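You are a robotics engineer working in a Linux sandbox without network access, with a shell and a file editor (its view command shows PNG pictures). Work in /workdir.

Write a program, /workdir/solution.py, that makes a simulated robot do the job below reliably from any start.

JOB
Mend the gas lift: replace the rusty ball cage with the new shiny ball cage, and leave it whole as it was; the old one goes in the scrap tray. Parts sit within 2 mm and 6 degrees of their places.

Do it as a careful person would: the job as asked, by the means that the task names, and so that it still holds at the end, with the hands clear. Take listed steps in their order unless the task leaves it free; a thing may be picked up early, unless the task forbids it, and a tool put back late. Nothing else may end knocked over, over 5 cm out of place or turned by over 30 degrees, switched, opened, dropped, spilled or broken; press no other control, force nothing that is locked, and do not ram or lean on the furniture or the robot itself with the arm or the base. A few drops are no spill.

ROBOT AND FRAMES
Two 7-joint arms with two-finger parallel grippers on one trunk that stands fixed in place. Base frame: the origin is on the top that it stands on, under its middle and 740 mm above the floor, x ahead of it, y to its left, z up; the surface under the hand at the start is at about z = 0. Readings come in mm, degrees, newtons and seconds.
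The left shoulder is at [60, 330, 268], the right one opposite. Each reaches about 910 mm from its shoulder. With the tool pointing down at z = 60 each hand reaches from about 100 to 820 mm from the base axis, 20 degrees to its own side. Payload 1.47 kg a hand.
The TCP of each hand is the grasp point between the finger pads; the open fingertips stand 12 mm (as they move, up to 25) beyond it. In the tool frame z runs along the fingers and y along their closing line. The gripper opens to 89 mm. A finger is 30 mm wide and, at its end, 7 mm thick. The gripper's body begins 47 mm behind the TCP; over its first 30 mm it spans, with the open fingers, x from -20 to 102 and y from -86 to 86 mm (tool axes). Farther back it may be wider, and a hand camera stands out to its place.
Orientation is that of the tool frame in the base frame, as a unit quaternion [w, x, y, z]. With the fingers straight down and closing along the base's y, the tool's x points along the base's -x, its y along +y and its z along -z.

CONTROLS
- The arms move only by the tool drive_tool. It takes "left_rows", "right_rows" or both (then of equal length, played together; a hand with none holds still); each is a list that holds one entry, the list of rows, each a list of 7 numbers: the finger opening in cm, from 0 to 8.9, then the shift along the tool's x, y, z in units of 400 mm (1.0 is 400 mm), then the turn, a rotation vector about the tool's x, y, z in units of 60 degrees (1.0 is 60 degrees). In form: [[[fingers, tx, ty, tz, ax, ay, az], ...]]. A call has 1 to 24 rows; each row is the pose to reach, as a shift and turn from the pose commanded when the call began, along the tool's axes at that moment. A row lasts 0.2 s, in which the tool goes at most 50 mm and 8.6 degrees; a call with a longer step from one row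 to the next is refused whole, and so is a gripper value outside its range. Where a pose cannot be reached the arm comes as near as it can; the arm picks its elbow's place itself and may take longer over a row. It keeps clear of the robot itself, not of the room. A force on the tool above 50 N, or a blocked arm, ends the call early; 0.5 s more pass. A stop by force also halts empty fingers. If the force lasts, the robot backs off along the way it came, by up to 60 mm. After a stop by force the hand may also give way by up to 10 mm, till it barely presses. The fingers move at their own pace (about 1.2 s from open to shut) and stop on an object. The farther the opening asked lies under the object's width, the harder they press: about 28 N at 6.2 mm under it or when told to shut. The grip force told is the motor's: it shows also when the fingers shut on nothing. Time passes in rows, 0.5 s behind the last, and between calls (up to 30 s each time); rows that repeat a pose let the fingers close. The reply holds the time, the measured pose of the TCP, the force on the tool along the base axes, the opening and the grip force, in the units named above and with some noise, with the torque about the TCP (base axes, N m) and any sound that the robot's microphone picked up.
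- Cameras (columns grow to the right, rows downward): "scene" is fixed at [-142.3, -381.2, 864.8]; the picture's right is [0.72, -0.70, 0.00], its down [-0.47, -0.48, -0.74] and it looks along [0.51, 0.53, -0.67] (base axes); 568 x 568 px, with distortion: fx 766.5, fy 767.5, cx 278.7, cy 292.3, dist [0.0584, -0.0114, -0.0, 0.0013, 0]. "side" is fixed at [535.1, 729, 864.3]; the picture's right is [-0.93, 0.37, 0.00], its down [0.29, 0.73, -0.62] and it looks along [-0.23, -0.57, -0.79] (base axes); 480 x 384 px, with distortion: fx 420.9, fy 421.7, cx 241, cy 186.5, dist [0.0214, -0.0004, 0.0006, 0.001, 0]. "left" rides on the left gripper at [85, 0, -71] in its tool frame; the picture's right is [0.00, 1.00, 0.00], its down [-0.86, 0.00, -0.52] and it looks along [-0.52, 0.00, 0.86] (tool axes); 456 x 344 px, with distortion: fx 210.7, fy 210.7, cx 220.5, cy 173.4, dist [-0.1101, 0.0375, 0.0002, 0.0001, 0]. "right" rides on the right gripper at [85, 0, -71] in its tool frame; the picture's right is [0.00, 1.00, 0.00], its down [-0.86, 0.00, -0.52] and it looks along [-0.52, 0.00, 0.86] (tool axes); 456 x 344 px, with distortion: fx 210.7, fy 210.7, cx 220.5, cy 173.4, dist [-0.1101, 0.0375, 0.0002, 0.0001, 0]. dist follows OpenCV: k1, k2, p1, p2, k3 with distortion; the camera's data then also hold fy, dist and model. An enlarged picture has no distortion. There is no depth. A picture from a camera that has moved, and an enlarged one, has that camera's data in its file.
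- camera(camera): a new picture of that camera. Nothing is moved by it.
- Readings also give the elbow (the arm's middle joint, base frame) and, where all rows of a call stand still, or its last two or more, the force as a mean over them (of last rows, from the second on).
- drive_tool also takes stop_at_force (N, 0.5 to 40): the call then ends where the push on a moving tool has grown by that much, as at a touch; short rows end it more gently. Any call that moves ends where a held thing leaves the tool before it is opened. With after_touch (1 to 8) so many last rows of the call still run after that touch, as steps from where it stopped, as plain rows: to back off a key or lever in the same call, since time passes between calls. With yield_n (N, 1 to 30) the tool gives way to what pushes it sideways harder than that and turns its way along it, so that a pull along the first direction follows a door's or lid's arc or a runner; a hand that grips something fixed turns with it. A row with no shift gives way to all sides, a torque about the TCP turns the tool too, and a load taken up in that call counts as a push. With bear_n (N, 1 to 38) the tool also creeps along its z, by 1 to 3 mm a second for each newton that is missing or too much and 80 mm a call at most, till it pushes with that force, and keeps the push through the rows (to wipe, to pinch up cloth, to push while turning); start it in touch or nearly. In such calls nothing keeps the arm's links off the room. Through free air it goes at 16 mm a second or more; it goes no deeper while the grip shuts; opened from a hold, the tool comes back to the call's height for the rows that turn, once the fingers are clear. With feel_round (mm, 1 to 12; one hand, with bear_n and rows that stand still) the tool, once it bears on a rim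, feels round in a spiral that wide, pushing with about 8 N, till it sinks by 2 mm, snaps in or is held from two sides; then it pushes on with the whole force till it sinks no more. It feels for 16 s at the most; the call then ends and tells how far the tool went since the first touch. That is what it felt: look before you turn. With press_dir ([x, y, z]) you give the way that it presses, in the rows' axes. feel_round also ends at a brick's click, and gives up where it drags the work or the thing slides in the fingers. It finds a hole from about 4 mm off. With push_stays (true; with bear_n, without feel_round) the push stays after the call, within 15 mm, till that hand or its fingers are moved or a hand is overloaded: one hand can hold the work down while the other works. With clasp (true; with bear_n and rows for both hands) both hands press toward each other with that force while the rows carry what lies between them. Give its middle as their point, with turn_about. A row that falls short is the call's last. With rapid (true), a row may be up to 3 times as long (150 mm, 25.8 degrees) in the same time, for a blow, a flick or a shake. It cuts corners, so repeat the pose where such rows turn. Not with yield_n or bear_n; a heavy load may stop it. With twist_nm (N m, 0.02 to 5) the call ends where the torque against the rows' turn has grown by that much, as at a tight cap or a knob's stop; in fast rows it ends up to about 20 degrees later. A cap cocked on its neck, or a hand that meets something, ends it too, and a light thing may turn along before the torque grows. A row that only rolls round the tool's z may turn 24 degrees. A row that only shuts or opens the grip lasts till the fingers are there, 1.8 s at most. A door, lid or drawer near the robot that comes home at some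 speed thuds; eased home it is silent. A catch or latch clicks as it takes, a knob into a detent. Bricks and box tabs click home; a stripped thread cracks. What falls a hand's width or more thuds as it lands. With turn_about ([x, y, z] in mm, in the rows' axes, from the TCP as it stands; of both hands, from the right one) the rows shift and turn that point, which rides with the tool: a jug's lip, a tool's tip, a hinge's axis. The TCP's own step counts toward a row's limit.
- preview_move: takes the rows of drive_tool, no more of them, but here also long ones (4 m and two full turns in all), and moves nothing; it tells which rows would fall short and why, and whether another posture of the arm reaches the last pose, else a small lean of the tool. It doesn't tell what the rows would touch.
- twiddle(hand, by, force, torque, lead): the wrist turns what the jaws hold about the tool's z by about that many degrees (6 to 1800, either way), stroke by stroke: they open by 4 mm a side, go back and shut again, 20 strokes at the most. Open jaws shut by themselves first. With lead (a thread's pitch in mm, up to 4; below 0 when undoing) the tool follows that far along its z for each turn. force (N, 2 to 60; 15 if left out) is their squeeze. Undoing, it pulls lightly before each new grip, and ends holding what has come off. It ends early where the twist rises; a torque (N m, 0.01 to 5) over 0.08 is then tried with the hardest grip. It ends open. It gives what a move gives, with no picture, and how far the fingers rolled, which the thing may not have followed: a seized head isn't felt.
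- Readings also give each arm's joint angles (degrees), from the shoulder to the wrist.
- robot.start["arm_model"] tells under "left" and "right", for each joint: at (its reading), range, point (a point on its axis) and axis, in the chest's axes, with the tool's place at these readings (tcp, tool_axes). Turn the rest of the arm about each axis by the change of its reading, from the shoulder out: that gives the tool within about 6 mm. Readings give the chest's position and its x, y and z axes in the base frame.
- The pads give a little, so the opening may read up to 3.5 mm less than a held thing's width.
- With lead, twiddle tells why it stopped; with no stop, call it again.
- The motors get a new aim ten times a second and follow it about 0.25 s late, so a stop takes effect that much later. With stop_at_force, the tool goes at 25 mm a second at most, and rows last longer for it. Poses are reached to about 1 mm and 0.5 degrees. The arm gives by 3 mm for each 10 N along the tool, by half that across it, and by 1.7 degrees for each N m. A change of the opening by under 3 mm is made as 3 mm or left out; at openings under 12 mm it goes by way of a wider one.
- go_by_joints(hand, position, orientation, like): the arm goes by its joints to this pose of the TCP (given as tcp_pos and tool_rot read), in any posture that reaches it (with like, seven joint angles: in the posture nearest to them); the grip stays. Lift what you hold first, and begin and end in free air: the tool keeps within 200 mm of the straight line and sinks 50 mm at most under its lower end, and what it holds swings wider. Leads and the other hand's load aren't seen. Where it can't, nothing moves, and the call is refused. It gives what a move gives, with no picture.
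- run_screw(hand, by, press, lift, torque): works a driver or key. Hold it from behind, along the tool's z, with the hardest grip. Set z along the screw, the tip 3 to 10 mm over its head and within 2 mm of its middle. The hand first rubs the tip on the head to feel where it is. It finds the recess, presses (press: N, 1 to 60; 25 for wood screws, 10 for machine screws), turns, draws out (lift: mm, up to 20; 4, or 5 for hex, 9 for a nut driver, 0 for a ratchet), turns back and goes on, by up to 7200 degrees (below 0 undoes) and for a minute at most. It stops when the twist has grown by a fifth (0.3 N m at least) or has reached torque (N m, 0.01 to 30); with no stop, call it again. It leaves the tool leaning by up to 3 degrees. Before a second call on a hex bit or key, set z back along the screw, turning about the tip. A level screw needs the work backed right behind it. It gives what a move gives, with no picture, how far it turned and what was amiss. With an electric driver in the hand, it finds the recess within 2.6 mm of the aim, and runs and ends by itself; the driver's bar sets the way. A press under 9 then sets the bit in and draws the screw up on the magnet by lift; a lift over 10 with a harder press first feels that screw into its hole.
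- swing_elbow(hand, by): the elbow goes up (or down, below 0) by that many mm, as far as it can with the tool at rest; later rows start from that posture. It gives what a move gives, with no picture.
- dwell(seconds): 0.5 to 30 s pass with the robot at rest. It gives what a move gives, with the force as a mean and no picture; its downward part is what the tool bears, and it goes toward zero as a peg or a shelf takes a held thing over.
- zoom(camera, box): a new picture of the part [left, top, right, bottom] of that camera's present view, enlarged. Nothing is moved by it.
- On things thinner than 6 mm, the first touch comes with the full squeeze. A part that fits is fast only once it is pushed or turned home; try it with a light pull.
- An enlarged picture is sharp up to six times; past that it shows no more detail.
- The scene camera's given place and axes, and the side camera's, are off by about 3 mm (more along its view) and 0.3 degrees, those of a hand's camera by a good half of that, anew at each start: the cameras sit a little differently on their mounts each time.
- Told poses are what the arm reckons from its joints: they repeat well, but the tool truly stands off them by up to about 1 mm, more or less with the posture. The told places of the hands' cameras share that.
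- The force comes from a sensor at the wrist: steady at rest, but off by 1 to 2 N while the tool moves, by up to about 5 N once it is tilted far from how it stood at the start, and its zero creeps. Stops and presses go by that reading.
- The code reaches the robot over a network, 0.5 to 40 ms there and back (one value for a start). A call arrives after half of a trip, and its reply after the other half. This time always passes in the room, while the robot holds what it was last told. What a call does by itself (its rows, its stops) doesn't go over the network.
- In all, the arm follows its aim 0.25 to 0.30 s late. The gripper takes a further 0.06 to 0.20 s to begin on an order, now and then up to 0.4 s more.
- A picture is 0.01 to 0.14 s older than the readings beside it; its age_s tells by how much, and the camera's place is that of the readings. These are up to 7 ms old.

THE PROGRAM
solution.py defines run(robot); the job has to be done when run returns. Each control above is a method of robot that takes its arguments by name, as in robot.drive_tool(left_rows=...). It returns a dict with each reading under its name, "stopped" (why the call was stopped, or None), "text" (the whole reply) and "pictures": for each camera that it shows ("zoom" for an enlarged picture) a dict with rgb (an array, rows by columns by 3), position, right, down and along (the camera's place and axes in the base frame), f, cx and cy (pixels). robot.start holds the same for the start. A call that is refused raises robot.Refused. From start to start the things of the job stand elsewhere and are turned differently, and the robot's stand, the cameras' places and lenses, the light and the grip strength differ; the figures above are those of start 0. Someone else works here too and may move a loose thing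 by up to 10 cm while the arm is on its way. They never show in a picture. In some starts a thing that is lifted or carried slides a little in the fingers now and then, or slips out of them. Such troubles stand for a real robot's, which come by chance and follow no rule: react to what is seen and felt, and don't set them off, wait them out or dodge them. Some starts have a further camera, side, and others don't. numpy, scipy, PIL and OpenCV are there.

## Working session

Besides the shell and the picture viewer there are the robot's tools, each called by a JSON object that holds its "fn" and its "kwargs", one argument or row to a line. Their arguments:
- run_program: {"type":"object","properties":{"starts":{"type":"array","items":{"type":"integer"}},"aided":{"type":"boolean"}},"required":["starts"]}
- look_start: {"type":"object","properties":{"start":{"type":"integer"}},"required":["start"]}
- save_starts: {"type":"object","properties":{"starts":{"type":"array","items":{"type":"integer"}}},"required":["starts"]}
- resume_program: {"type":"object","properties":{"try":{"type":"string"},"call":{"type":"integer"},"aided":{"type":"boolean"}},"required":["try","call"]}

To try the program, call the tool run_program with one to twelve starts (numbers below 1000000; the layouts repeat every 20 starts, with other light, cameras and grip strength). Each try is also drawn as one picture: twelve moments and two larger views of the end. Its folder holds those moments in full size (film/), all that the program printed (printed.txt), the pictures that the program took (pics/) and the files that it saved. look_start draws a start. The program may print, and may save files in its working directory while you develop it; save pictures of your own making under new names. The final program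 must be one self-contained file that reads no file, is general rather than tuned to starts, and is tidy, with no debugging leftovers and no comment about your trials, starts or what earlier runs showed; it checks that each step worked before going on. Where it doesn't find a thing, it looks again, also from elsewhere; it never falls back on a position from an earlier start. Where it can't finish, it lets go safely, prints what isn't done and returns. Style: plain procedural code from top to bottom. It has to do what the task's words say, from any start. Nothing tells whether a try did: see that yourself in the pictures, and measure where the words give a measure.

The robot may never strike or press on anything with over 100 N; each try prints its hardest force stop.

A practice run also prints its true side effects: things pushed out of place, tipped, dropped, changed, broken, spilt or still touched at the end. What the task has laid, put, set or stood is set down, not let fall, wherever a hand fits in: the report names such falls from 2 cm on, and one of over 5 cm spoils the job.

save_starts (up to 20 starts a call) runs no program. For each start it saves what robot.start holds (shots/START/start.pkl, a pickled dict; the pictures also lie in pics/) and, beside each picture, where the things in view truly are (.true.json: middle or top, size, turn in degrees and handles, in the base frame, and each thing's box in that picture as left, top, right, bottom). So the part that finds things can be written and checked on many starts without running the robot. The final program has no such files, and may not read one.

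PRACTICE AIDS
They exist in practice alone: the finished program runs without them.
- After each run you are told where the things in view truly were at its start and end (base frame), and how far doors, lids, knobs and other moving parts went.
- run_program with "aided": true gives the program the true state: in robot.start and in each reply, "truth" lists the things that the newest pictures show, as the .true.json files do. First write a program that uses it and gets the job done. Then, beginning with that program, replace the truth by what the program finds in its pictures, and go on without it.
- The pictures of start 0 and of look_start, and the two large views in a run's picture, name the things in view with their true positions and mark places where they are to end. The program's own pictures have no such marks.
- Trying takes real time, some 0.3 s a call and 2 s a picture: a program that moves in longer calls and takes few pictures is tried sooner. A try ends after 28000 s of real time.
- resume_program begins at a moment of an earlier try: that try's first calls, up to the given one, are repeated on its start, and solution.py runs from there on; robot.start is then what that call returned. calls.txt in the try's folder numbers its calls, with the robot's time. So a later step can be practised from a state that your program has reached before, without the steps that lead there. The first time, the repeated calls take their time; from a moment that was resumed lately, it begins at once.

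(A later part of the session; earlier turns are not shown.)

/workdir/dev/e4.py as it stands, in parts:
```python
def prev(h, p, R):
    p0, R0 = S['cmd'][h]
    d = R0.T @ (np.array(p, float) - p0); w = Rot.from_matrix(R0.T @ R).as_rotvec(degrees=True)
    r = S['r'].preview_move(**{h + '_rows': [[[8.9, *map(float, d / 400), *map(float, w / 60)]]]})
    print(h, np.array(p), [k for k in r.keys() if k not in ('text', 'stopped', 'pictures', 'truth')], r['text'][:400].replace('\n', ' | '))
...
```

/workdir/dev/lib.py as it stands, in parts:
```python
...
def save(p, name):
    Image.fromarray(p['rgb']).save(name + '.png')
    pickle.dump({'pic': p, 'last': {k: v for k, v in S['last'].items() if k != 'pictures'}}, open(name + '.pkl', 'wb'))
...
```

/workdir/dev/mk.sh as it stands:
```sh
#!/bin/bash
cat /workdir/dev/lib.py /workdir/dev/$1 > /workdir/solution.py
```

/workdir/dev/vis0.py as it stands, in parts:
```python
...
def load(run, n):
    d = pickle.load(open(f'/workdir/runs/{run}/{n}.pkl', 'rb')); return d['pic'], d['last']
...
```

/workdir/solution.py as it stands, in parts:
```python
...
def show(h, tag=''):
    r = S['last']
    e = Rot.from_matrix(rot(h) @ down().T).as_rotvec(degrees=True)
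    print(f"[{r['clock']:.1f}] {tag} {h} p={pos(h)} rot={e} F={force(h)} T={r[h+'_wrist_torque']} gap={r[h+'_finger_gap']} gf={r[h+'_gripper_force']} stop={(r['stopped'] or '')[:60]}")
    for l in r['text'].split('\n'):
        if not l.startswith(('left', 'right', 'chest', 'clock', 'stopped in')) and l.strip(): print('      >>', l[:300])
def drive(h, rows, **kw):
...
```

View /workdir/pics/a.png

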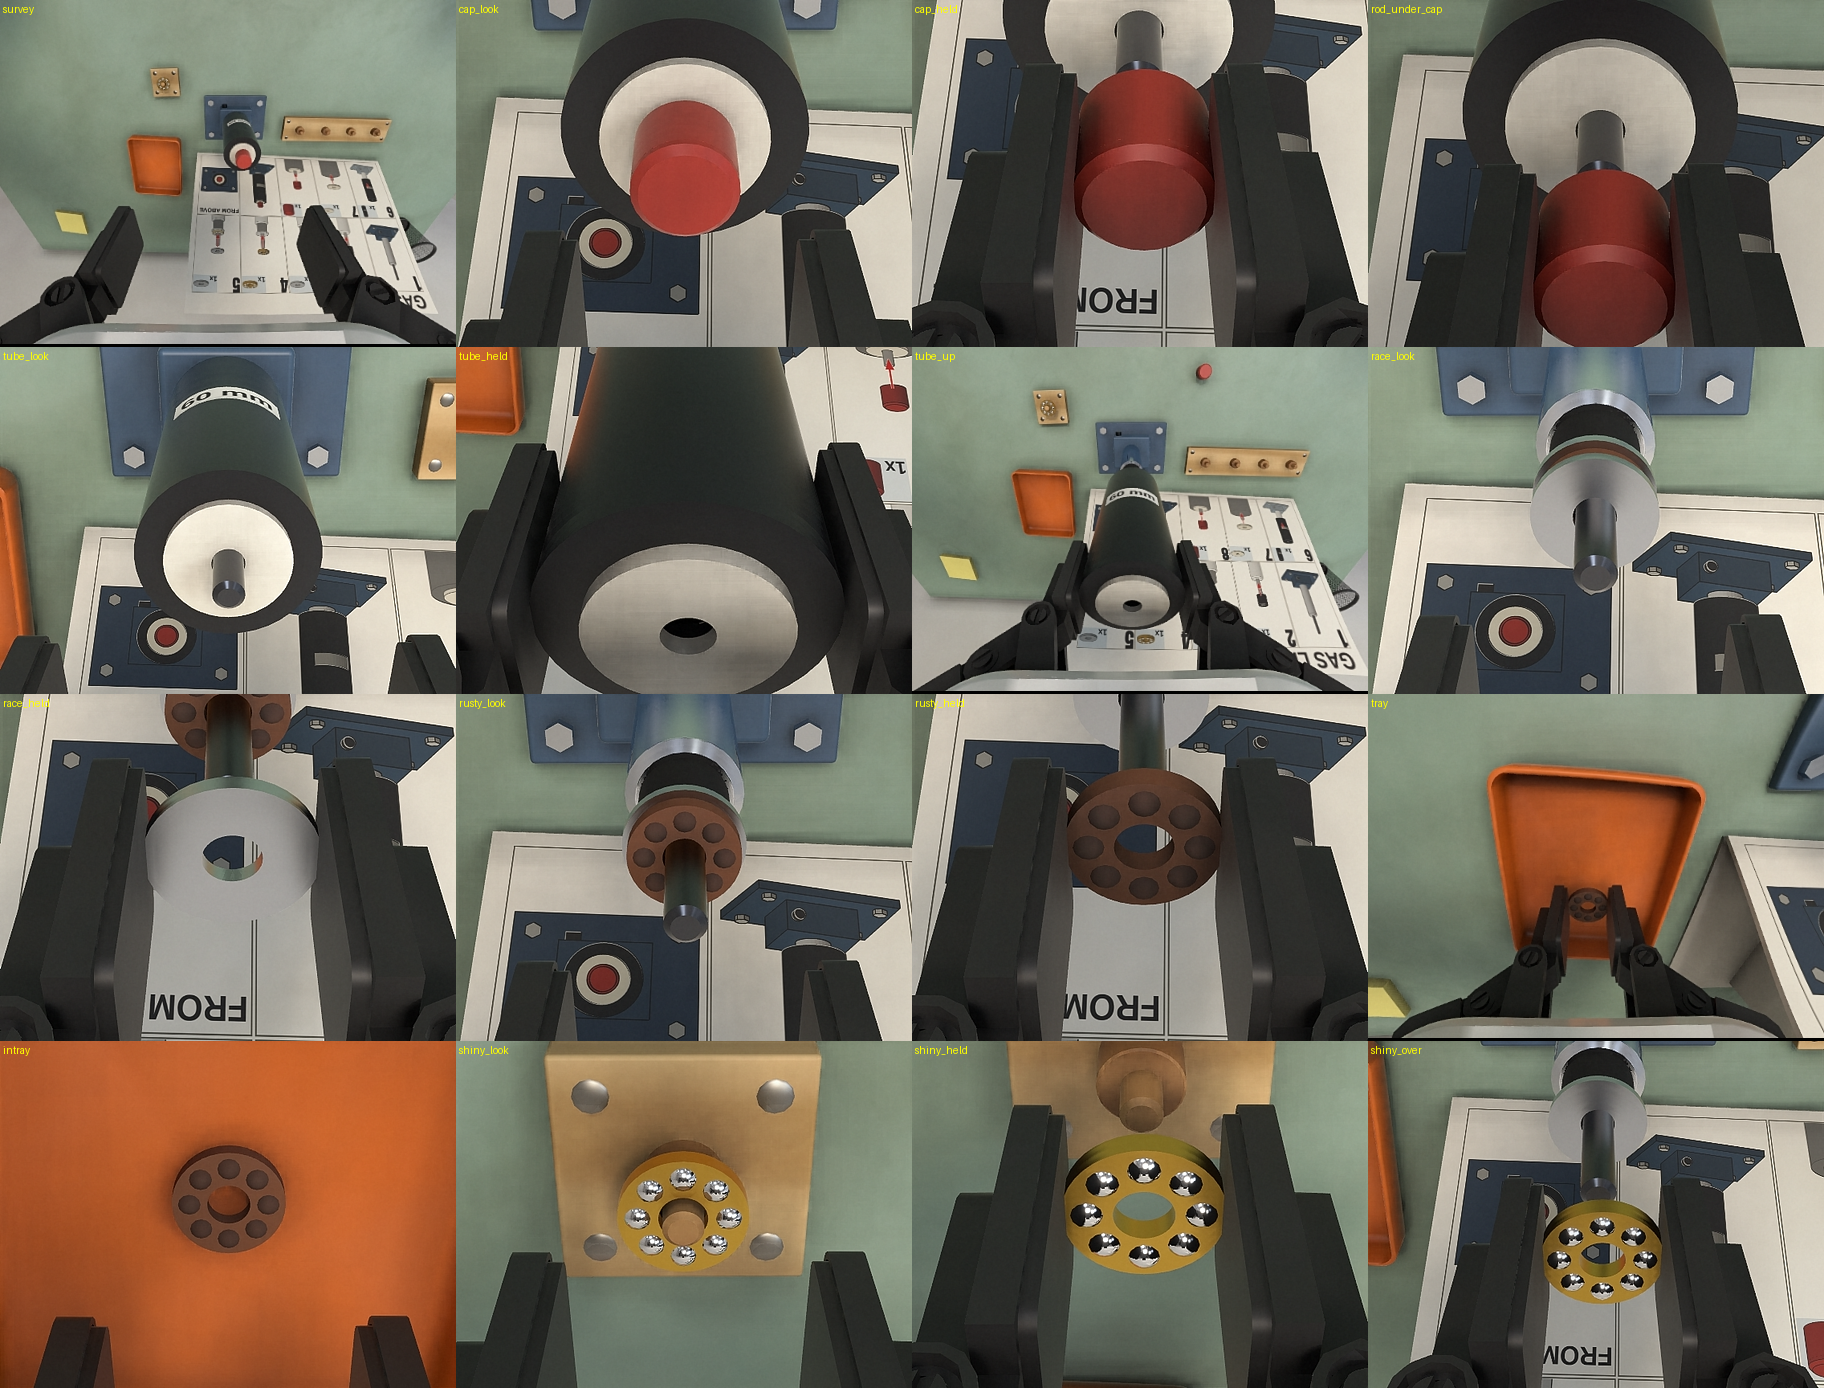

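View /workdir/start0/pics/000_scene.png

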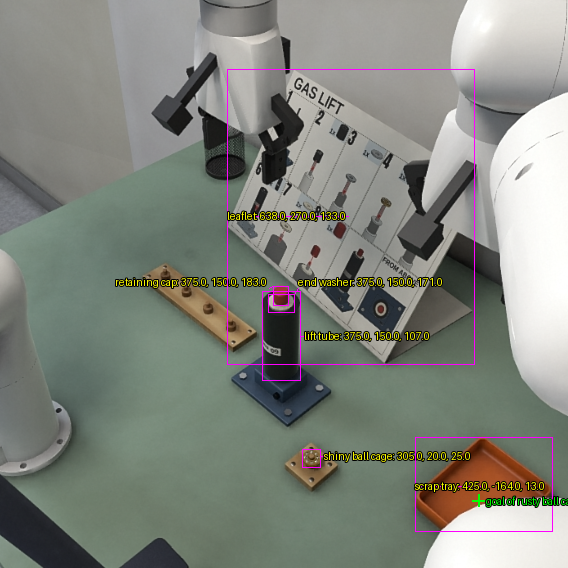

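```bash
cd /workdir; python - <<'E'
from PIL import Image, ImageDraw
W=Image.new('RGB',(5*400,4*400))
for s in range(20):
    im=Image.open(f'shots/{s}/pics/000_scene.png').convert('RGB').resize((400,400))
    ImageDraw.Draw(im).text((4,4),str(s),fill=(255,255,0))
    W.paste(im,((s%5)*400,(s//5)*400))
W.save('pics/a.png')
import pickle, json, numpy as np
for s in range(20):
    d=pickle.load(open(f'shots/{s}/start.pkl','rb'))
    T={}
    import glob
    for f in glob.glob(f'shots/{s}/pics/*.true.json'):
        for o in json.load(open(f))['things']:
            if 'centre' in o: T[o['name']]=o
    print(s, list(d['pictures']), 'L',T['lift tube']['centre'][:2],'tray',T.get('scrap tray',{}).get('centre'),T.get('scrap tray',{}).get('yaw'),'leaf',T.get('leaflet',{}).get('centre'),T.get('leaflet',{}).get('yaw'),'scene',np.round(d['pictures']['scene']['position']), [k for k in T if k not in ('lift tube','scrap tray','leaflet','shiny ball cage','end washer','retaining cap')], d['chest position'])
E
```

```text
0 ['scene', 'right', 'left', 'side'] L [375.0, 150.0] tray [425.0, -164.0, 13.0] -92.0 leaf [638.0, 270.0, 133.0] -97.0 scene [-142. -381.  865.] [] [0.0, -0.0, 267.8]
1 ['scene', 'right', 'left', 'side'] L [375.0, 100.0] tray [238.0, -118.0, 13.0] 93.0 leaf [570.0, 87.0, 133.0] -75.0 scene [-235.  428.  711.] [] [0.1, 0.1, 268.0]
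2 ['scene', 'right', 'left', 'side'] L [275.0, 50.0] tray [247.0, -244.0, 13.0] -66.0 leaf [536.0, 104.0, 133.0] -83.0 scene [-174.  429.  856.] [] [0.1, 0.1, 268.1]
3 ['scene', 'right', 'left', 'side'] L [375.0, 0.0] tray [345.0, -252.0, 13.0] -85.0 leaf [627.0, 5.0, 133.0] -75.0 scene [-72. 281. 831.] [] [0.1, -0.1, 268.0]
4 ['scene', 'right', 'left', 'side'] L [375.0, -50.0] tray [265.0, -317.0, 13.0] -75.0 leaf [568.0, 60.0, 133.0] -87.0 scene [658. 416. 825.] ['sticky notes'] [-0.1, 0.0, 267.9]
5 ['scene', 'right', 'left', 'side'] L [375.0, 0.0] tray [481.0, -171.0, 13.0] -94.0 leaf [556.0, 127.0, 133.0] -93.0 scene [-92. -17. 795.] [] [0.1, 0.1, 267.8]
6 ['scene', 'right', 'left', 'side'] L [375.0, 0.0] tray [416.0, -157.0, 13.0] 28.0 leaf None None scene [566. 553. 765.] [] [0.1, -0.0, 267.9]
7 ['scene', 'right', 'left', 'side'] L [375.0, 50.0] tray [426.0, -129.0, 13.0] -122.0 leaf None None scene [192. 685. 800.] [] [0.1, -0.1, 268.2]
8 ['scene', 'right', 'left', 'side'] L [375.0, 0.0] tray [390.0, -247.0, 13.0] -52.0 leaf [627.0, 104.0, 133.0] -80.0 scene [ 647. -408.  941.] [] [0.0, 0.0, 267.8]
9 ['scene', 'right', 'left', 'side'] L [375.0, 0.0] tray None None leaf [566.0, 82.0, 133.0] -95.0 scene [-129. -353.  946.] [] [0.1, 0.0, 268.0]
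10 ['scene', 'right', 'left', 'side'] L [275.0, 200.0] tray None None leaf [535.0, 210.0, 133.0] -81.0 scene [ 365. -536.  681.] [] [-0.0, -0.1, 268.0]
11 ['scene', 'right', 'left', 'side'] L [325.0, 100.0] tray [300.0, -143.0, 13.0] -94.0 leaf [610.0, 30.0, 133.0] -93.0 scene [314. 544. 864.] [] [0.0, 0.0, 267.9]
12 ['scene', 'right', 'left', 'side'] L [375.0, 100.0] tray [300.0, -146.0, 13.0] -60.0 leaf [626.0, 118.0, 133.0] -79.0 scene [298. 708. 674.] [] [0.0, -0.1, 268.0]
13 ['scene', 'right', 'left', 'side'] L [375.0, 100.0] tray None None leaf None None scene [359. 660. 774.] [] [-0.1, -0.1, 268.0]
14 ['scene', 'right', 'left', 'side'] L [375.0, 50.0] tray None None leaf [642.0, 130.0, 133.0] -100.0 scene [-92.  -8. 793.] [] [-0.1, 0.1, 268.0]
15 ['scene', 'right', 'left', 'side'] L [175.0, 200.0] tray None None leaf [435.0, 214.0, 133.0] -83.0 scene [ -90. -378.  879.] [] [0.0, 0.1, 268.0]
16 ['scene', 'right', 'left', 'side'] L [325.0, 150.0] tray None None leaf [589.0, 111.0, 133.0] -101.0 scene [139. 777. 654.] [] [-0.1, 0.1, 268.1]
17 ['scene', 'right', 'left', 'side'] L [375.0, 0.0] tray [273.0, -277.0, 13.0] -89.0 leaf [582.0, 122.0, 133.0] -93.0 scene [ -43. -449.  960.] [] [-0.0, 0.1, 268.1]
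18 ['scene', 'right', 'left', 'side'] L [325.0, 50.0] tray [426.0, -216.0, 13.0] -117.0 leaf [481.0, 162.0, 133.0] -89.0 scene [ 612. -665.  738.] [] [0.0, 0.0, 268.1]
19 ['scene', 'right', 'left', 'side'] L [275.0, 200.0] tray None None leaf [508.0, 150.0, 133.0] -88.0 scene [237. 789. 850.] [] [-0.1, 0.0, 268.0]
```

View /workdir/pics/a.png

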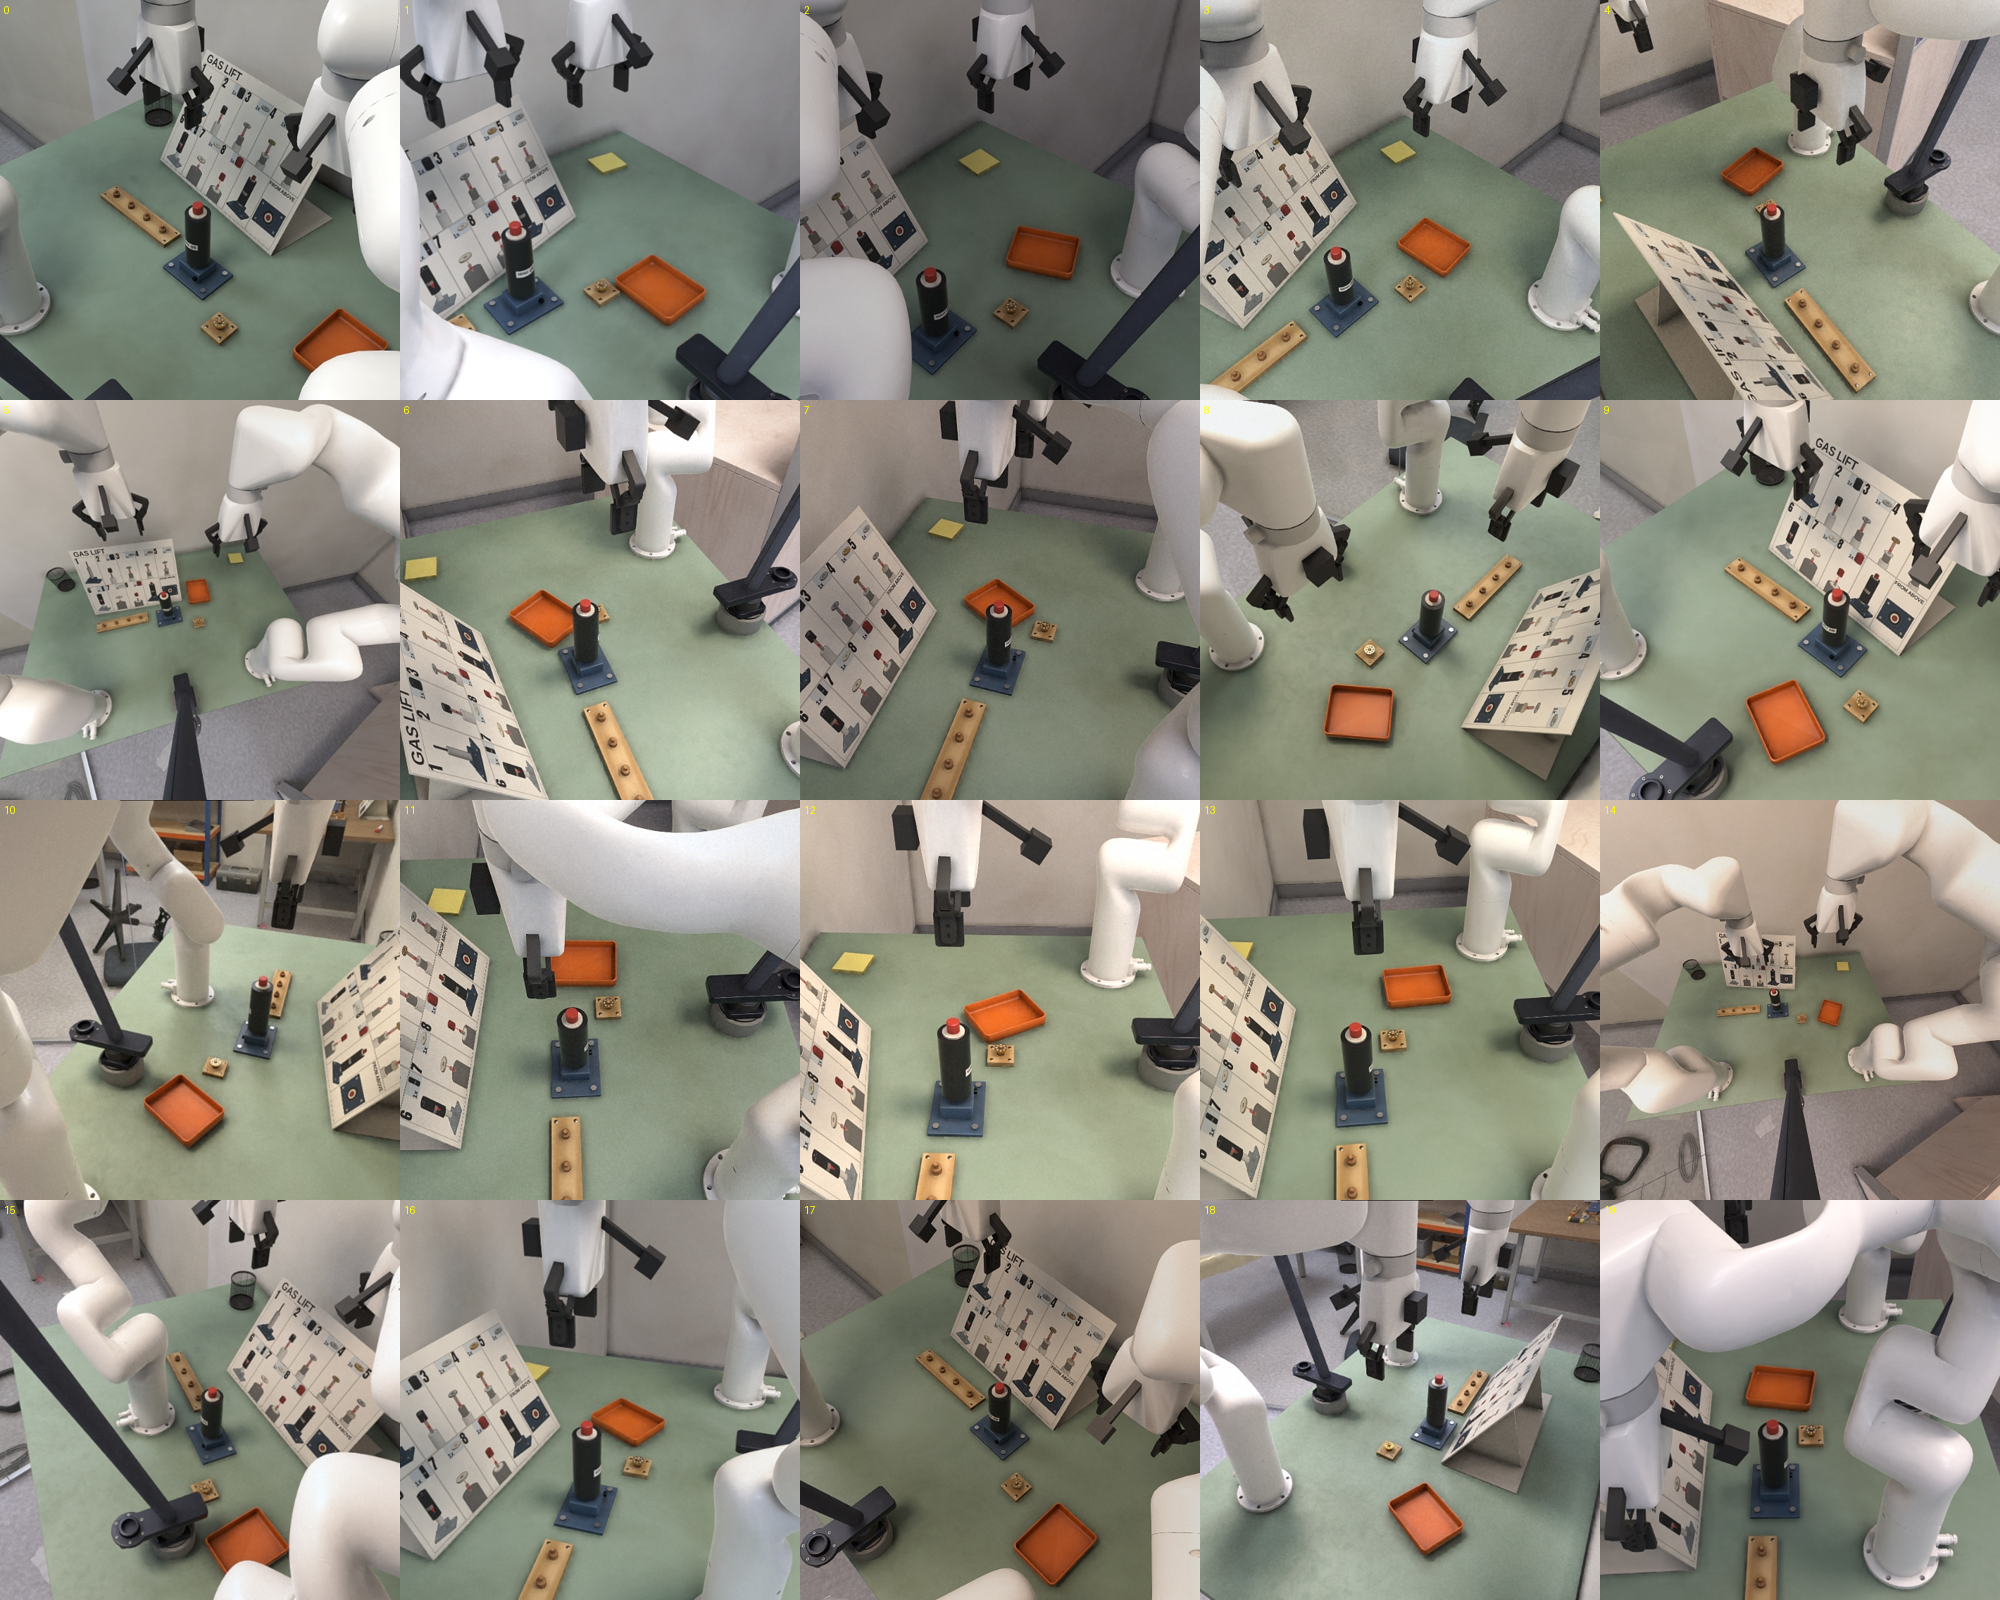

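```bash
cd /workdir; python - <<'E'
from PIL import Image, ImageDraw
import pickle, numpy as np
L=[(4,'scene'),(5,'scene'),(6,'scene'),(14,'scene'),(12,'scene'),(7,'scene')]
W=Image.new('RGB',(3*640,2*640))
for i,(s,c) in enumerate(L):
    im=Image.open(f'shots/{s}/pics/000_{c}.png').convert('RGB'); print(s,im.size)
    ImageDraw.Draw(im).text((4,4),str(s),fill=(255,255,0))
    W.paste(im,((i%3)*640,(i//3)*640))
W.save('pics/a.png')
d=pickle.load(open('shots/0/start.pkl','rb'))
print(d['arm_model']['right'])
E
head -30 runs/008_start5/calls.txt; tail -3 runs/008_start5/calls.txt
```

```text
4 (568, 568)
5 (568, 568)
6 (568, 568)
14 (568, 568)
12 (568, 568)
7 (568, 568)
{'at': [50.01, -16.37, -11.92, 106.45, -3.37, 89.64, -141.43], 'range': [[-175.0, 175.0], [-116.0, 118.0], [-175.0, 175.0], [-3.0, 181.0], [-175.0, 175.0], [-95.0, 178.0], [-175.0, 175.0]], 'point': [[60.0, -330.0, 0.0], [60.0, -330.0, 0.0], [6.9, -393.3, 281.2], [46.9, -362.5, 295.6], [317.9, -152.0, 370.5], [317.9, -152.0, 370.5], [377.3, -104.7, 273.5]], 'axis': [[0.0, 0.0, 1.0], [-0.7662, 0.6426, 0.0], [-0.1811, -0.2159, 0.9595], [-0.6224, 0.7806, 0.0582], [0.7816, 0.6237, -0.0072], [-0.6238, 0.7816, -0.0007], [-0.0002, -0.0011, -1.0]], 'slides': [False, False, False, False, False, False, False], 'tcp': [377.2, -104.9, 123.7], 'tool_axes': [[-1.0, -0.0004, 0.0002], [-0.0004, 1.0, -0.0011], [-0.0002, -0.0011, -1.0]]}
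1 3.3 s drive_tool
2 5.2 s drive_tool
3 5.3 s camera
4 7.0 s drive_tool
5 7.1 s zoom
6 9.9 s drive_tool
7 11.0 s drive_tool
8 12.2 s drive_tool
9 12.2 s zoom
10 12.3 s zoom
11 14.4 s drive_tool
12 16.3 s drive_tool
13 17.7 s drive_tool
14 18.9 s drive_tool
15 20.6 s drive_tool
16 22.2 s drive_tool
17 22.2 s zoom
18 26.3 s drive_tool
19 28.2 s drive_tool
20 30.3 s drive_tool
21 30.4 s zoom
22 30.5 s camera
23 32.1 s drive_tool
24 34.1 s drive_tool
25 35.5 s drive_tool
26 36.5 s drive_tool
27 37.9 s drive_tool
28 39.2 s drive_tool
29 39.2 s zoom
30 42.5 s drive_tool
123 152.0 s zoom
124 153.2 s drive_tool
125 153.2 s camera
```

View /workdir/pics/a.png

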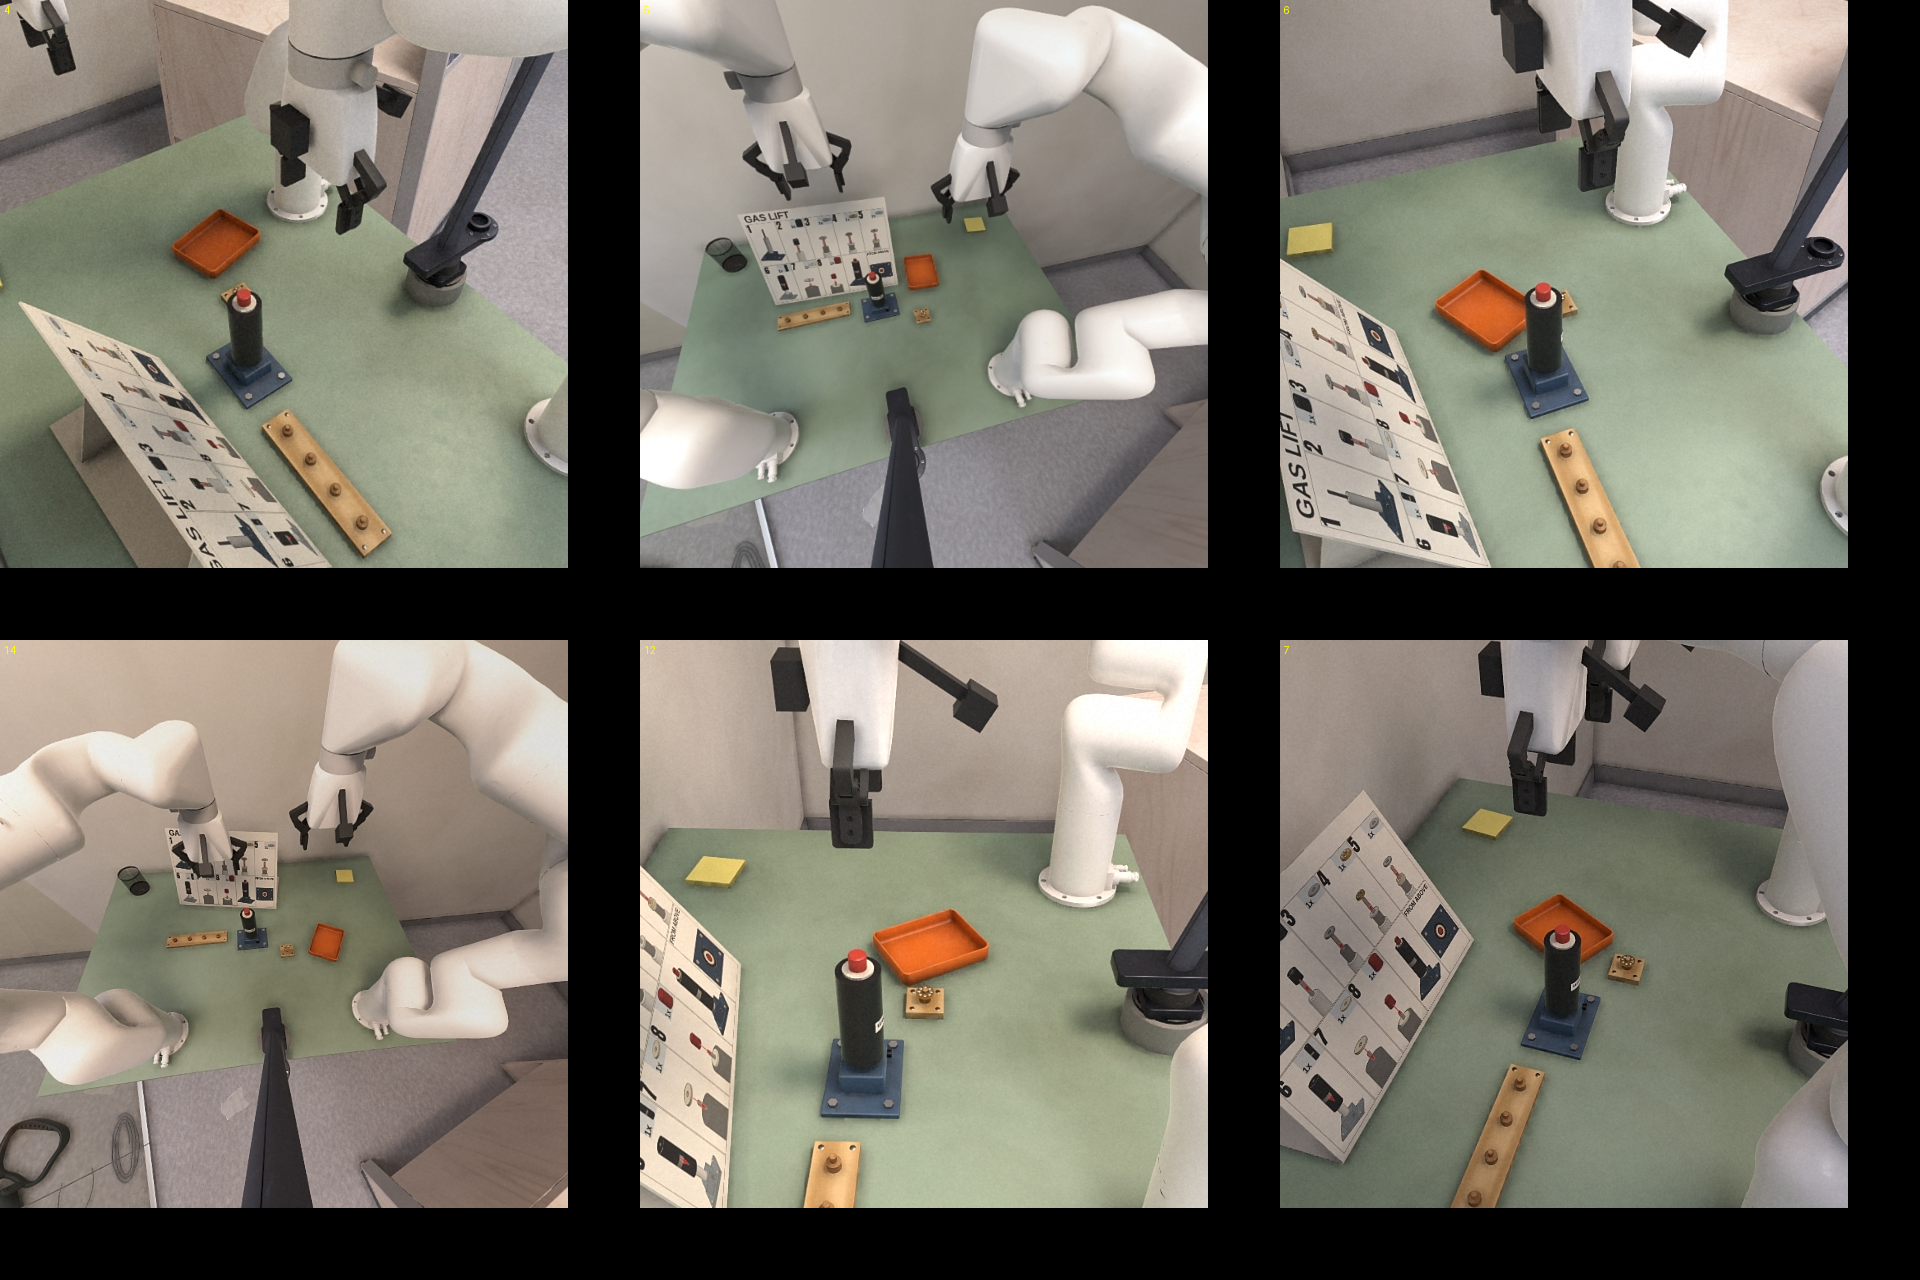

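```bash
cd /workdir; python - <<'E'
import pickle, numpy as np
np.set_printoptions(precision=1,suppress=True)
def ray(s,u,v,c='scene'):
    p=pickle.load(open(f'shots/{s}/start.pkl','rb'))['pictures'][c]
    d=np.array(p['along'])+np.array(p['right'])*(u-p['cx'])/p['f']+np.array(p['down'])*(v-p['cy'])/p['f']
    return np.array(p['position']),d/np.linalg.norm(d)
def tri(R):
    A=sum(np.eye(3)-np.outer(d,d) for o,d in R); b=sum((np.eye(3)-np.outer(d,d))@o for o,d in R)
    x=np.linalg.solve(A,b); return x,[round(float(np.linalg.norm(np.cross(x-o,d))),1) for o,d in R]
print(tri([ray(4,418,87),ray(6,538,128)]))
print(tri([ray(5,522,408),ray(14,503,422)]))
print(tri([ray(4,405,262),ray(6,490,235)]))
for s,u,v in [(4,418,87),(4,157,2),(6,538,128),(6,447,83),(5,522,408),(12,567,122)]:
    o,d=ray(s,u,v); print(s,[o+d*(z-o[2])/d[2] for z in (100,160,220,300)])
E
```

```text
(array([-754.6, -747.6, -212.1]), [1.6, 1.6])
(array([ -63.1,  408.8, 1284.9]), [2.6, 2.6])
(array([152.4,  76.9, 257.3]), [43.6, 43.6])
4 [array([-327.5, -396.4,  100. ]), array([-246. , -329.1,  160. ]), array([-164.4, -261.9,  220. ]), array([ -55.6, -172.3,  300. ])]
4 [array([  -61.6, -1131. ,   100. ]), array([   -2., -1003.,   160.]), array([  57.5, -875. ,  220. ]), array([ 137. , -704.3,  300. ])]
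6 [array([-334.7, -333.3,  100. ]), array([-253.5, -253.3,  160. ]), array([-172.2, -173.3,  220. ]), array([-63.9, -66.6, 300. ])]
6 [array([-267.4, -567.4,  100. ]), array([-192.3, -466.3,  160. ]), array([-117.1, -365.2,  220. ]), array([ -16.9, -230.4,  300. ])]
5 [array([-130.9, -618.9,  100. ]), array([-127.6, -567. ,  160. ]), array([-124.3, -515. ,  220. ]), array([-119.8, -445.8,  300. ])]
12 [array([-214.9, -608.2,  100. ]), array([-161.4, -470.7,  160. ]), array([-107.8, -333.2,  220. ]), array([ -36.4, -149.8,  300. ])]
```

```bash
cd /workdir; python - <<'E'
import pickle, numpy as np
for s in range(20):
    d=pickle.load(open(f'shots/{s}/start.pkl','rb'))
    print(s,'L',np.round(d['left_tcp_pos']),np.round(d['left_joint angles']),'R',np.round(d['right_tcp_pos']),np.round(d['right_joint angles']))
print([k for k in d]); print({k:(v if k!='rgb' else v.shape) for k,v in d['pictures']['right'].items()})
E
```

```text
0 L [347. 181. 397.] [  68.  -33.  -27.  115.  -14.   95. -136.] R [ 377. -105.  392.] [  50.  -16.  -12.  106.   -3.   90. -141.]
1 L [361. 152. 422.] [  62.  -24.  -22.  106.   -9.   96. -140.] R [382. -85. 374.] [  44.  -14.   -6.  107.   -1.   86. -141.]
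2 L [380.  96. 422.] [  47.  -13.   -9.   99.   -2.   94. -142.] R [ 332. -208.  383.] [  61.  -38.  -23.  121.  -14.   94. -139.]
3 L [383.  83. 452.] [  44.   -9.   -6.   90.   -1.  100. -142.] R [ 327. -216.  406.] [  64.  -39.  -25.  117.  -15.   99. -138.]
4 L [319.  33. 396.] [  39.  -15.    8.  105.    2.   90. -133.] R [ 420. -480.  376.] [-73. -22.  40. 109.  14.  89. 144.]
5 L [386.  65. 475.] [  31.   -4.    8.   80.    1.  104. -141.] R [ 314. -233.  415.] [  64.  -42.  -24.  117.  -16.  102. -138.]
6 L [378. 103. 460.] [  46.  -12.   -9.   90.   -2.  101. -143.] R [ 327. -215.  443.] [  69.  -37.  -26.  109.  -16.  105. -136.]
7 L [376. 112. 452.] [  29.  -14.    4.   94.    1.  100. -146.] R [ 370. -129.  432.] [  59.  -19.  -20.  101.   -6.   97. -140.]
8 L [456.  79. 422.] [  25.    1.    8.   83.   -0.   95. -148.] R [ 313. -236.  403.] [  63.  -43.  -24.  120.  -16.  100. -138.]
9 L [368. 134. 387.] [  63.  -23.  -23.  111.   -9.   90. -138.] R [ 333. -206.  439.] [  69.  -36.  -26.  109.  -15.  103. -136.]
10 L [313. 424. 451.] [-40. -35.  11. 110.   7. 104. 151.] R [319.  31. 439.] [  50.   -3.    4.   85.    0.   98. -126.]
11 L [352. 172. 421.] [  60.  -28.  -22.  109.  -10.   97. -140.] R [ 374. -117.  436.] [  52.  -16.  -14.   99.   -4.   97. -142.]
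12 L [358. 159. 396.] [  62.  -27.  -23.  113.  -10.   93. -139.] R [ 358. -159.  415.] [  70.  -28.  -28.  108.  -12.   96. -137.]
13 L [350. 176. 446.] [  52.  -25.  -16.  104.   -7.  101. -144.] R [ 370. -129.  441.] [  59.  -18.  -20.   99.   -6.   98. -141.]
14 L [377. 104. 371.] [  44.  -17.   -7.  110.   -2.   86. -143.] R [ 356. -165.  452.] [  70.  -26.  -28.  101.  -12.  102. -137.]
15 L [273. 282. 460.] [  58.  -47.  -19.  112.  -15.  113. -141.] R [391.  18. 413.] [  41.    3.    6.   83.   -0.   94. -133.]
16 L [316. 231. 408.] [  57.  -40.  -21.  119.  -13.  100. -141.] R [387. -60. 475.] [  36.   -4.    4.   80.    0.  104. -141.]
17 L [384.  78. 475.] [  34.   -6.    4.   82.    0.  104. -142.] R [ 351. -302.  402.] [  73.  -50.  -36.  116.  -27.  106. -140.]
18 L [381.  93. 387.] [  51.  -15.  -12.  106.   -3.   89. -141.] R [ 336. -202.  393.] [  68.  -38.  -27.  118.  -16.   96. -136.]
19 L [390. 471. 385.] [-54. -24.  23. 113.   9.  90. 147.] R [320.  30. 458.] [  50.   -1.    4.   80.    0.  101. -126.]
['stopped', 'text', 'clock', 'left_tcp_pos', 'left_tool_rot', 'left_contact_force', 'left_wrist_torque', 'left_finger_gap', 'left_gripper_force', 'left_joint angles', 'left_elbow', 'right_tcp_pos', 'right_tool_rot', 'right_contact_force', 'right_wrist_torque', 'right_finger_gap', 'right_gripper_force', 'right_joint angles', 'right_elbow', 'chest position', 'chest axes', 'pictures', 'arm_model']
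{'position': array([233.6,  30.4, 528.8]), 'right': array([0.0044, 1.    , 0.0027]), 'down': array([ 0.8552, -0.0052,  0.5182]), 'along': array([ 5.183e-01,  1.000e-04, -8.552e-01]), 'f': 210.7, 'cx': 220.5, 'cy': 173.4, 'fy': 210.7, 'dist': array([-1.101e-01,  3.750e-02,  2.000e-04,  1.000e-04,  0.000e+00]), 'model': 'radial', 'age_s': 0.027, 'rgb': (344, 456, 3)}
```

```bash
cd /workdir; mkdir -p src
cat > src/10_core.py <<'E'
from types import SimpleNamespace

import cv2
import numpy as np
from scipy import ndimage, optimize
from scipy.spatial.transform import Rotation

UP = np.array([0.0, 0.0, 1.0])
SHOULDER = np.array([60.0, -330.0])
st = SimpleNamespace()


class Failed(Exception):
    """The job cannot go on."""


class Slipped(Exception):
    """The part is no longer between the fingers."""


def turn(axis, degrees):
    return Rotation.from_euler(axis, degrees, degrees=True).as_matrix()


def down(yaw=0.0, pitch=0.0):
    return turn("z", yaw) @ turn("y", pitch) @ np.diag([-1.0, 1.0, -1.0])


def tool_pose():
    w, x, y, z = st.reading["right_tool_rot"]
    return np.array(st.reading["right_tcp_pos"]), Rotation.from_quat([x, y, z, w]).as_matrix()


def go_by_joints(hand, position, rot, like):
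    x, y, z, w = Rotation.from_matrix(rot).as_quat()
    st.reading = st.robot.go_by_joints(hand=hand, position=[float(v) for v in position], orientation=[w, x, y, z], like=like)
    st.aim, st.rot = tool_pose()


def look(point=None, width=None):
    if point is None:
        pic = st.robot.camera(camera="right")["pictures"]["right"]
    return pic
E
cat > dev/hooks.py <<'E'

# ---------------------------------------------------------------- dev hooks
import pickle as _pk, traceback as _tb, time as _time
from PIL import Image as _Im
np.set_printoptions(precision=2, suppress=True, linewidth=220)
_LOG = open('log.txt', 'w')
_N = [0]
def log(*a):
    print(*a, file=_LOG, flush=True)
def _stack():
    return '>'.join(f.name for f in _tb.extract_stack() if f.filename.endswith('solution.py') and not f.name.startswith('_') and f.name not in ('run', 'call', 'move', 'look', '<module>', '<lambda>', '<listcomp>'))
class _Proxy:
    def __init__(s, r): s._r = r; s.start = r.start; s.Refused = r.Refused; s.last = r.start; s.n = 0
    def __getattr__(s, name):
        fn = getattr(s._r, name)
        def call(**kw):
            try: r = fn(**kw)
            except s._r.Refused as e:
                log('REFUSED', name, str(e)[:300]); raise
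            s.n += 1
            if 'right_tcp_pos' in r: s.last = r
            if name in ('camera', 'zoom'):
                _N[0] += 1
                p = r['pictures']['zoom' if name == 'zoom' else kw['camera']]
                nm = f'p{_N[0]:03d}'
                _Im.fromarray(p['rgb']).save(nm + '.png')
                _pk.dump({'pic': {k: v for k, v in p.items() if k != 'rgb'}, 'truth': r.get('truth'), 'bias': getattr(st, 'bias', None), 'last': {k: v for k, v in s.last.items() if k not in ('pictures', 'arm_model')}}, open(nm + '.pkl', 'wb'))
                log(f'#{s.n}   pic {nm} {_stack()}')
            elif name == 'preview_move':
                if 'every row is in reach' not in r['text']: log(f'#{s.n}   preview', r['text'][:200].replace('\n', ' '))
            else:
                h = kw.get('hand') or ('left' if 'left_rows' in kw else 'right')
                w, x, y, z = r[h + '_tool_rot']
                e = Rotation.from_matrix(Rotation.from_quat([x, y, z, w]).as_matrix() @ np.diag([-1., 1, -1])).as_euler('ZYX', degrees=True)
                extra = ' | '.join(l[:160] for l in r['text'].split('\n') if l.strip() and not l.startswith(('left', 'right', 'chest', 'clock', 'head', 'stopped in')))
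                log(f"#{s.n} [{r['clock']:.1f}] {_stack()} {h[0]} p={r[h+'_tcp_pos']} ypr={e.round(1)} F={r[h+'_contact_force']} g={r[h+'_finger_gap']}/{r[h+'_gripper_force']} J={np.round(r[h+'_joint angles']).astype(int)}" + (f" STOP {r['stopped'][:90]}" if r['stopped'] else '') + (' >> ' + extra if extra else ''))
            return r
        return call
_run = run
def run(robot):
    try: _run(_Proxy(robot))
    except Exception:
        log(_tb.format_exc()); print(_tb.format_exc()[-600:])
E
cat > dev/s1.py <<'E'
def run(robot):
    st.robot = robot
    go_by_joints('left', [400, 480, 430], down(60), [-24, -5, 0, 95, 0, 100, -144])
    log('elbow', st.reading['left_elbow'])
    for p in ([380, -130, 370], [350, 110, 370]):
        az = np.degrees(np.arctan2(p[1] + 330, p[0] - 60))
        go_by_joints('right', p, down(0, 25), [az, 0, 0, 95, 0, 75, az - 180])
        log('elbow', st.reading['right_elbow'])
        look()
    robot.camera(camera='scene')
E
cat src/10_core.py dev/s1.py dev/hooks.py > solution.py
```

```text
(no output)
```

{"fn": "run_program", "kwargs": {
  "starts": [4,15,10],
  "aided": true
}}

```text
start 4: the program ran to its end; ended at 11 s after 6 calls; force stops 0; side effects: none; picture: runs/009_start4/film.png
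truly, at the start (base frame, mm): shiny ball cage middle [305.0, -180.0, 25.0], turned -90.0 degrees; lift tube middle [375.0, -50.0, 107.0], turned -90.0 degrees; end washer middle [375.0, -50.0, 171.0], turned -90.0 degrees; retaining cap middle [375.0, -50.0, 183.0], turned -90.0 degrees; scrap tray top [265.0, -317.0, 4.0], turned -75.0 degrees; leaflet middle [568.0, 60.0, 133.0], turned -87.0 degrees; scrap tray middle [265.0, -317.0, 13.0], turned -75.0 degrees; sticky notes middle [665.0, -500.0, 5.0], turned -98.0 degrees
truly, at the end (base frame, mm): shiny ball cage middle [305.0, -180.0, 25.0], turned -90.0 degrees; lift tube middle [375.0, -50.0, 107.0], turned -90.0 degrees; end washer middle [375.0, -50.0, 171.0], turned -90.0 degrees; retaining cap middle [375.0, -50.0, 183.0], turned -90.0 degrees; scrap tray top [265.0, -317.0, 4.0], turned -75.0 degrees; leaflet middle [568.0, 60.0, 133.0], turned -87.0 degrees

start 15: the program ran to its end; ended at 5 s after 6 calls; force stops 0; side effects: none; picture: runs/009_start15/film.png
truly, at the start (base frame, mm): shiny ball cage middle [105.0, 70.0, 25.0], turned -90.0 degrees; lift tube middle [175.0, 200.0, 107.0], turned -90.0 degrees; end washer middle [175.0, 200.0, 171.0], turned -90.0 degrees; retaining cap middle [175.0, 200.0, 183.0], turned -90.0 degrees; scrap tray top [137.0, -79.0, 4.0], turned -80.0 degrees; leaflet middle [435.0, 214.0, 133.0], turned -83.0 degrees
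truly, at the end (base frame, mm): shiny ball cage middle [105.0, 70.0, 25.0], turned -90.0 degrees; lift tube middle [175.0, 200.0, 107.0], turned -90.0 degrees; end washer middle [175.0, 200.0, 171.0], turned -90.0 degrees; retaining cap middle [175.0, 200.0, 183.0], turned -90.0 degrees; scrap tray top [137.0, -79.0, 4.0], turned -80.0 degrees; leaflet middle [435.0, 214.0, 133.0], turned -83.0 degrees

start 10: the program ran to its end; ended at 10 s after 6 calls; force stops 0; side effects: none; picture: runs/009_start10/film.png
truly, at the start (base frame, mm): shiny ball cage middle [205.0, 70.0, 25.0], turned -90.0 degrees; lift tube middle [275.0, 200.0, 107.0], turned -90.0 degrees; end washer middle [275.0, 200.0, 171.0], turned -90.0 degrees; retaining cap middle [275.0, 200.0, 183.0], turned -90.0 degrees; scrap tray top [175.0, -66.0, 4.0], turned -118.0 degrees; leaflet middle [535.0, 210.0, 133.0], turned -81.0 degrees
truly, at the end (base frame, mm): shiny ball cage middle [205.0, 70.0, 25.0], turned -90.0 degrees; lift tube middle [275.0, 200.0, 107.0], turned -90.0 degrees; end washer middle [275.0, 200.0, 171.0], turned -90.0 degrees; retaining cap middle [275.0, 200.0, 183.0], turned -90.0 degrees; scrap tray top [175.0, -66.0, 4.0], turned -118.0 degrees; leaflet middle [535.0, 210.0, 133.0], turned -81.0 degrees; scrap tray middle [175.0, -66.0, 13.0], turned -118.0 degrees
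```

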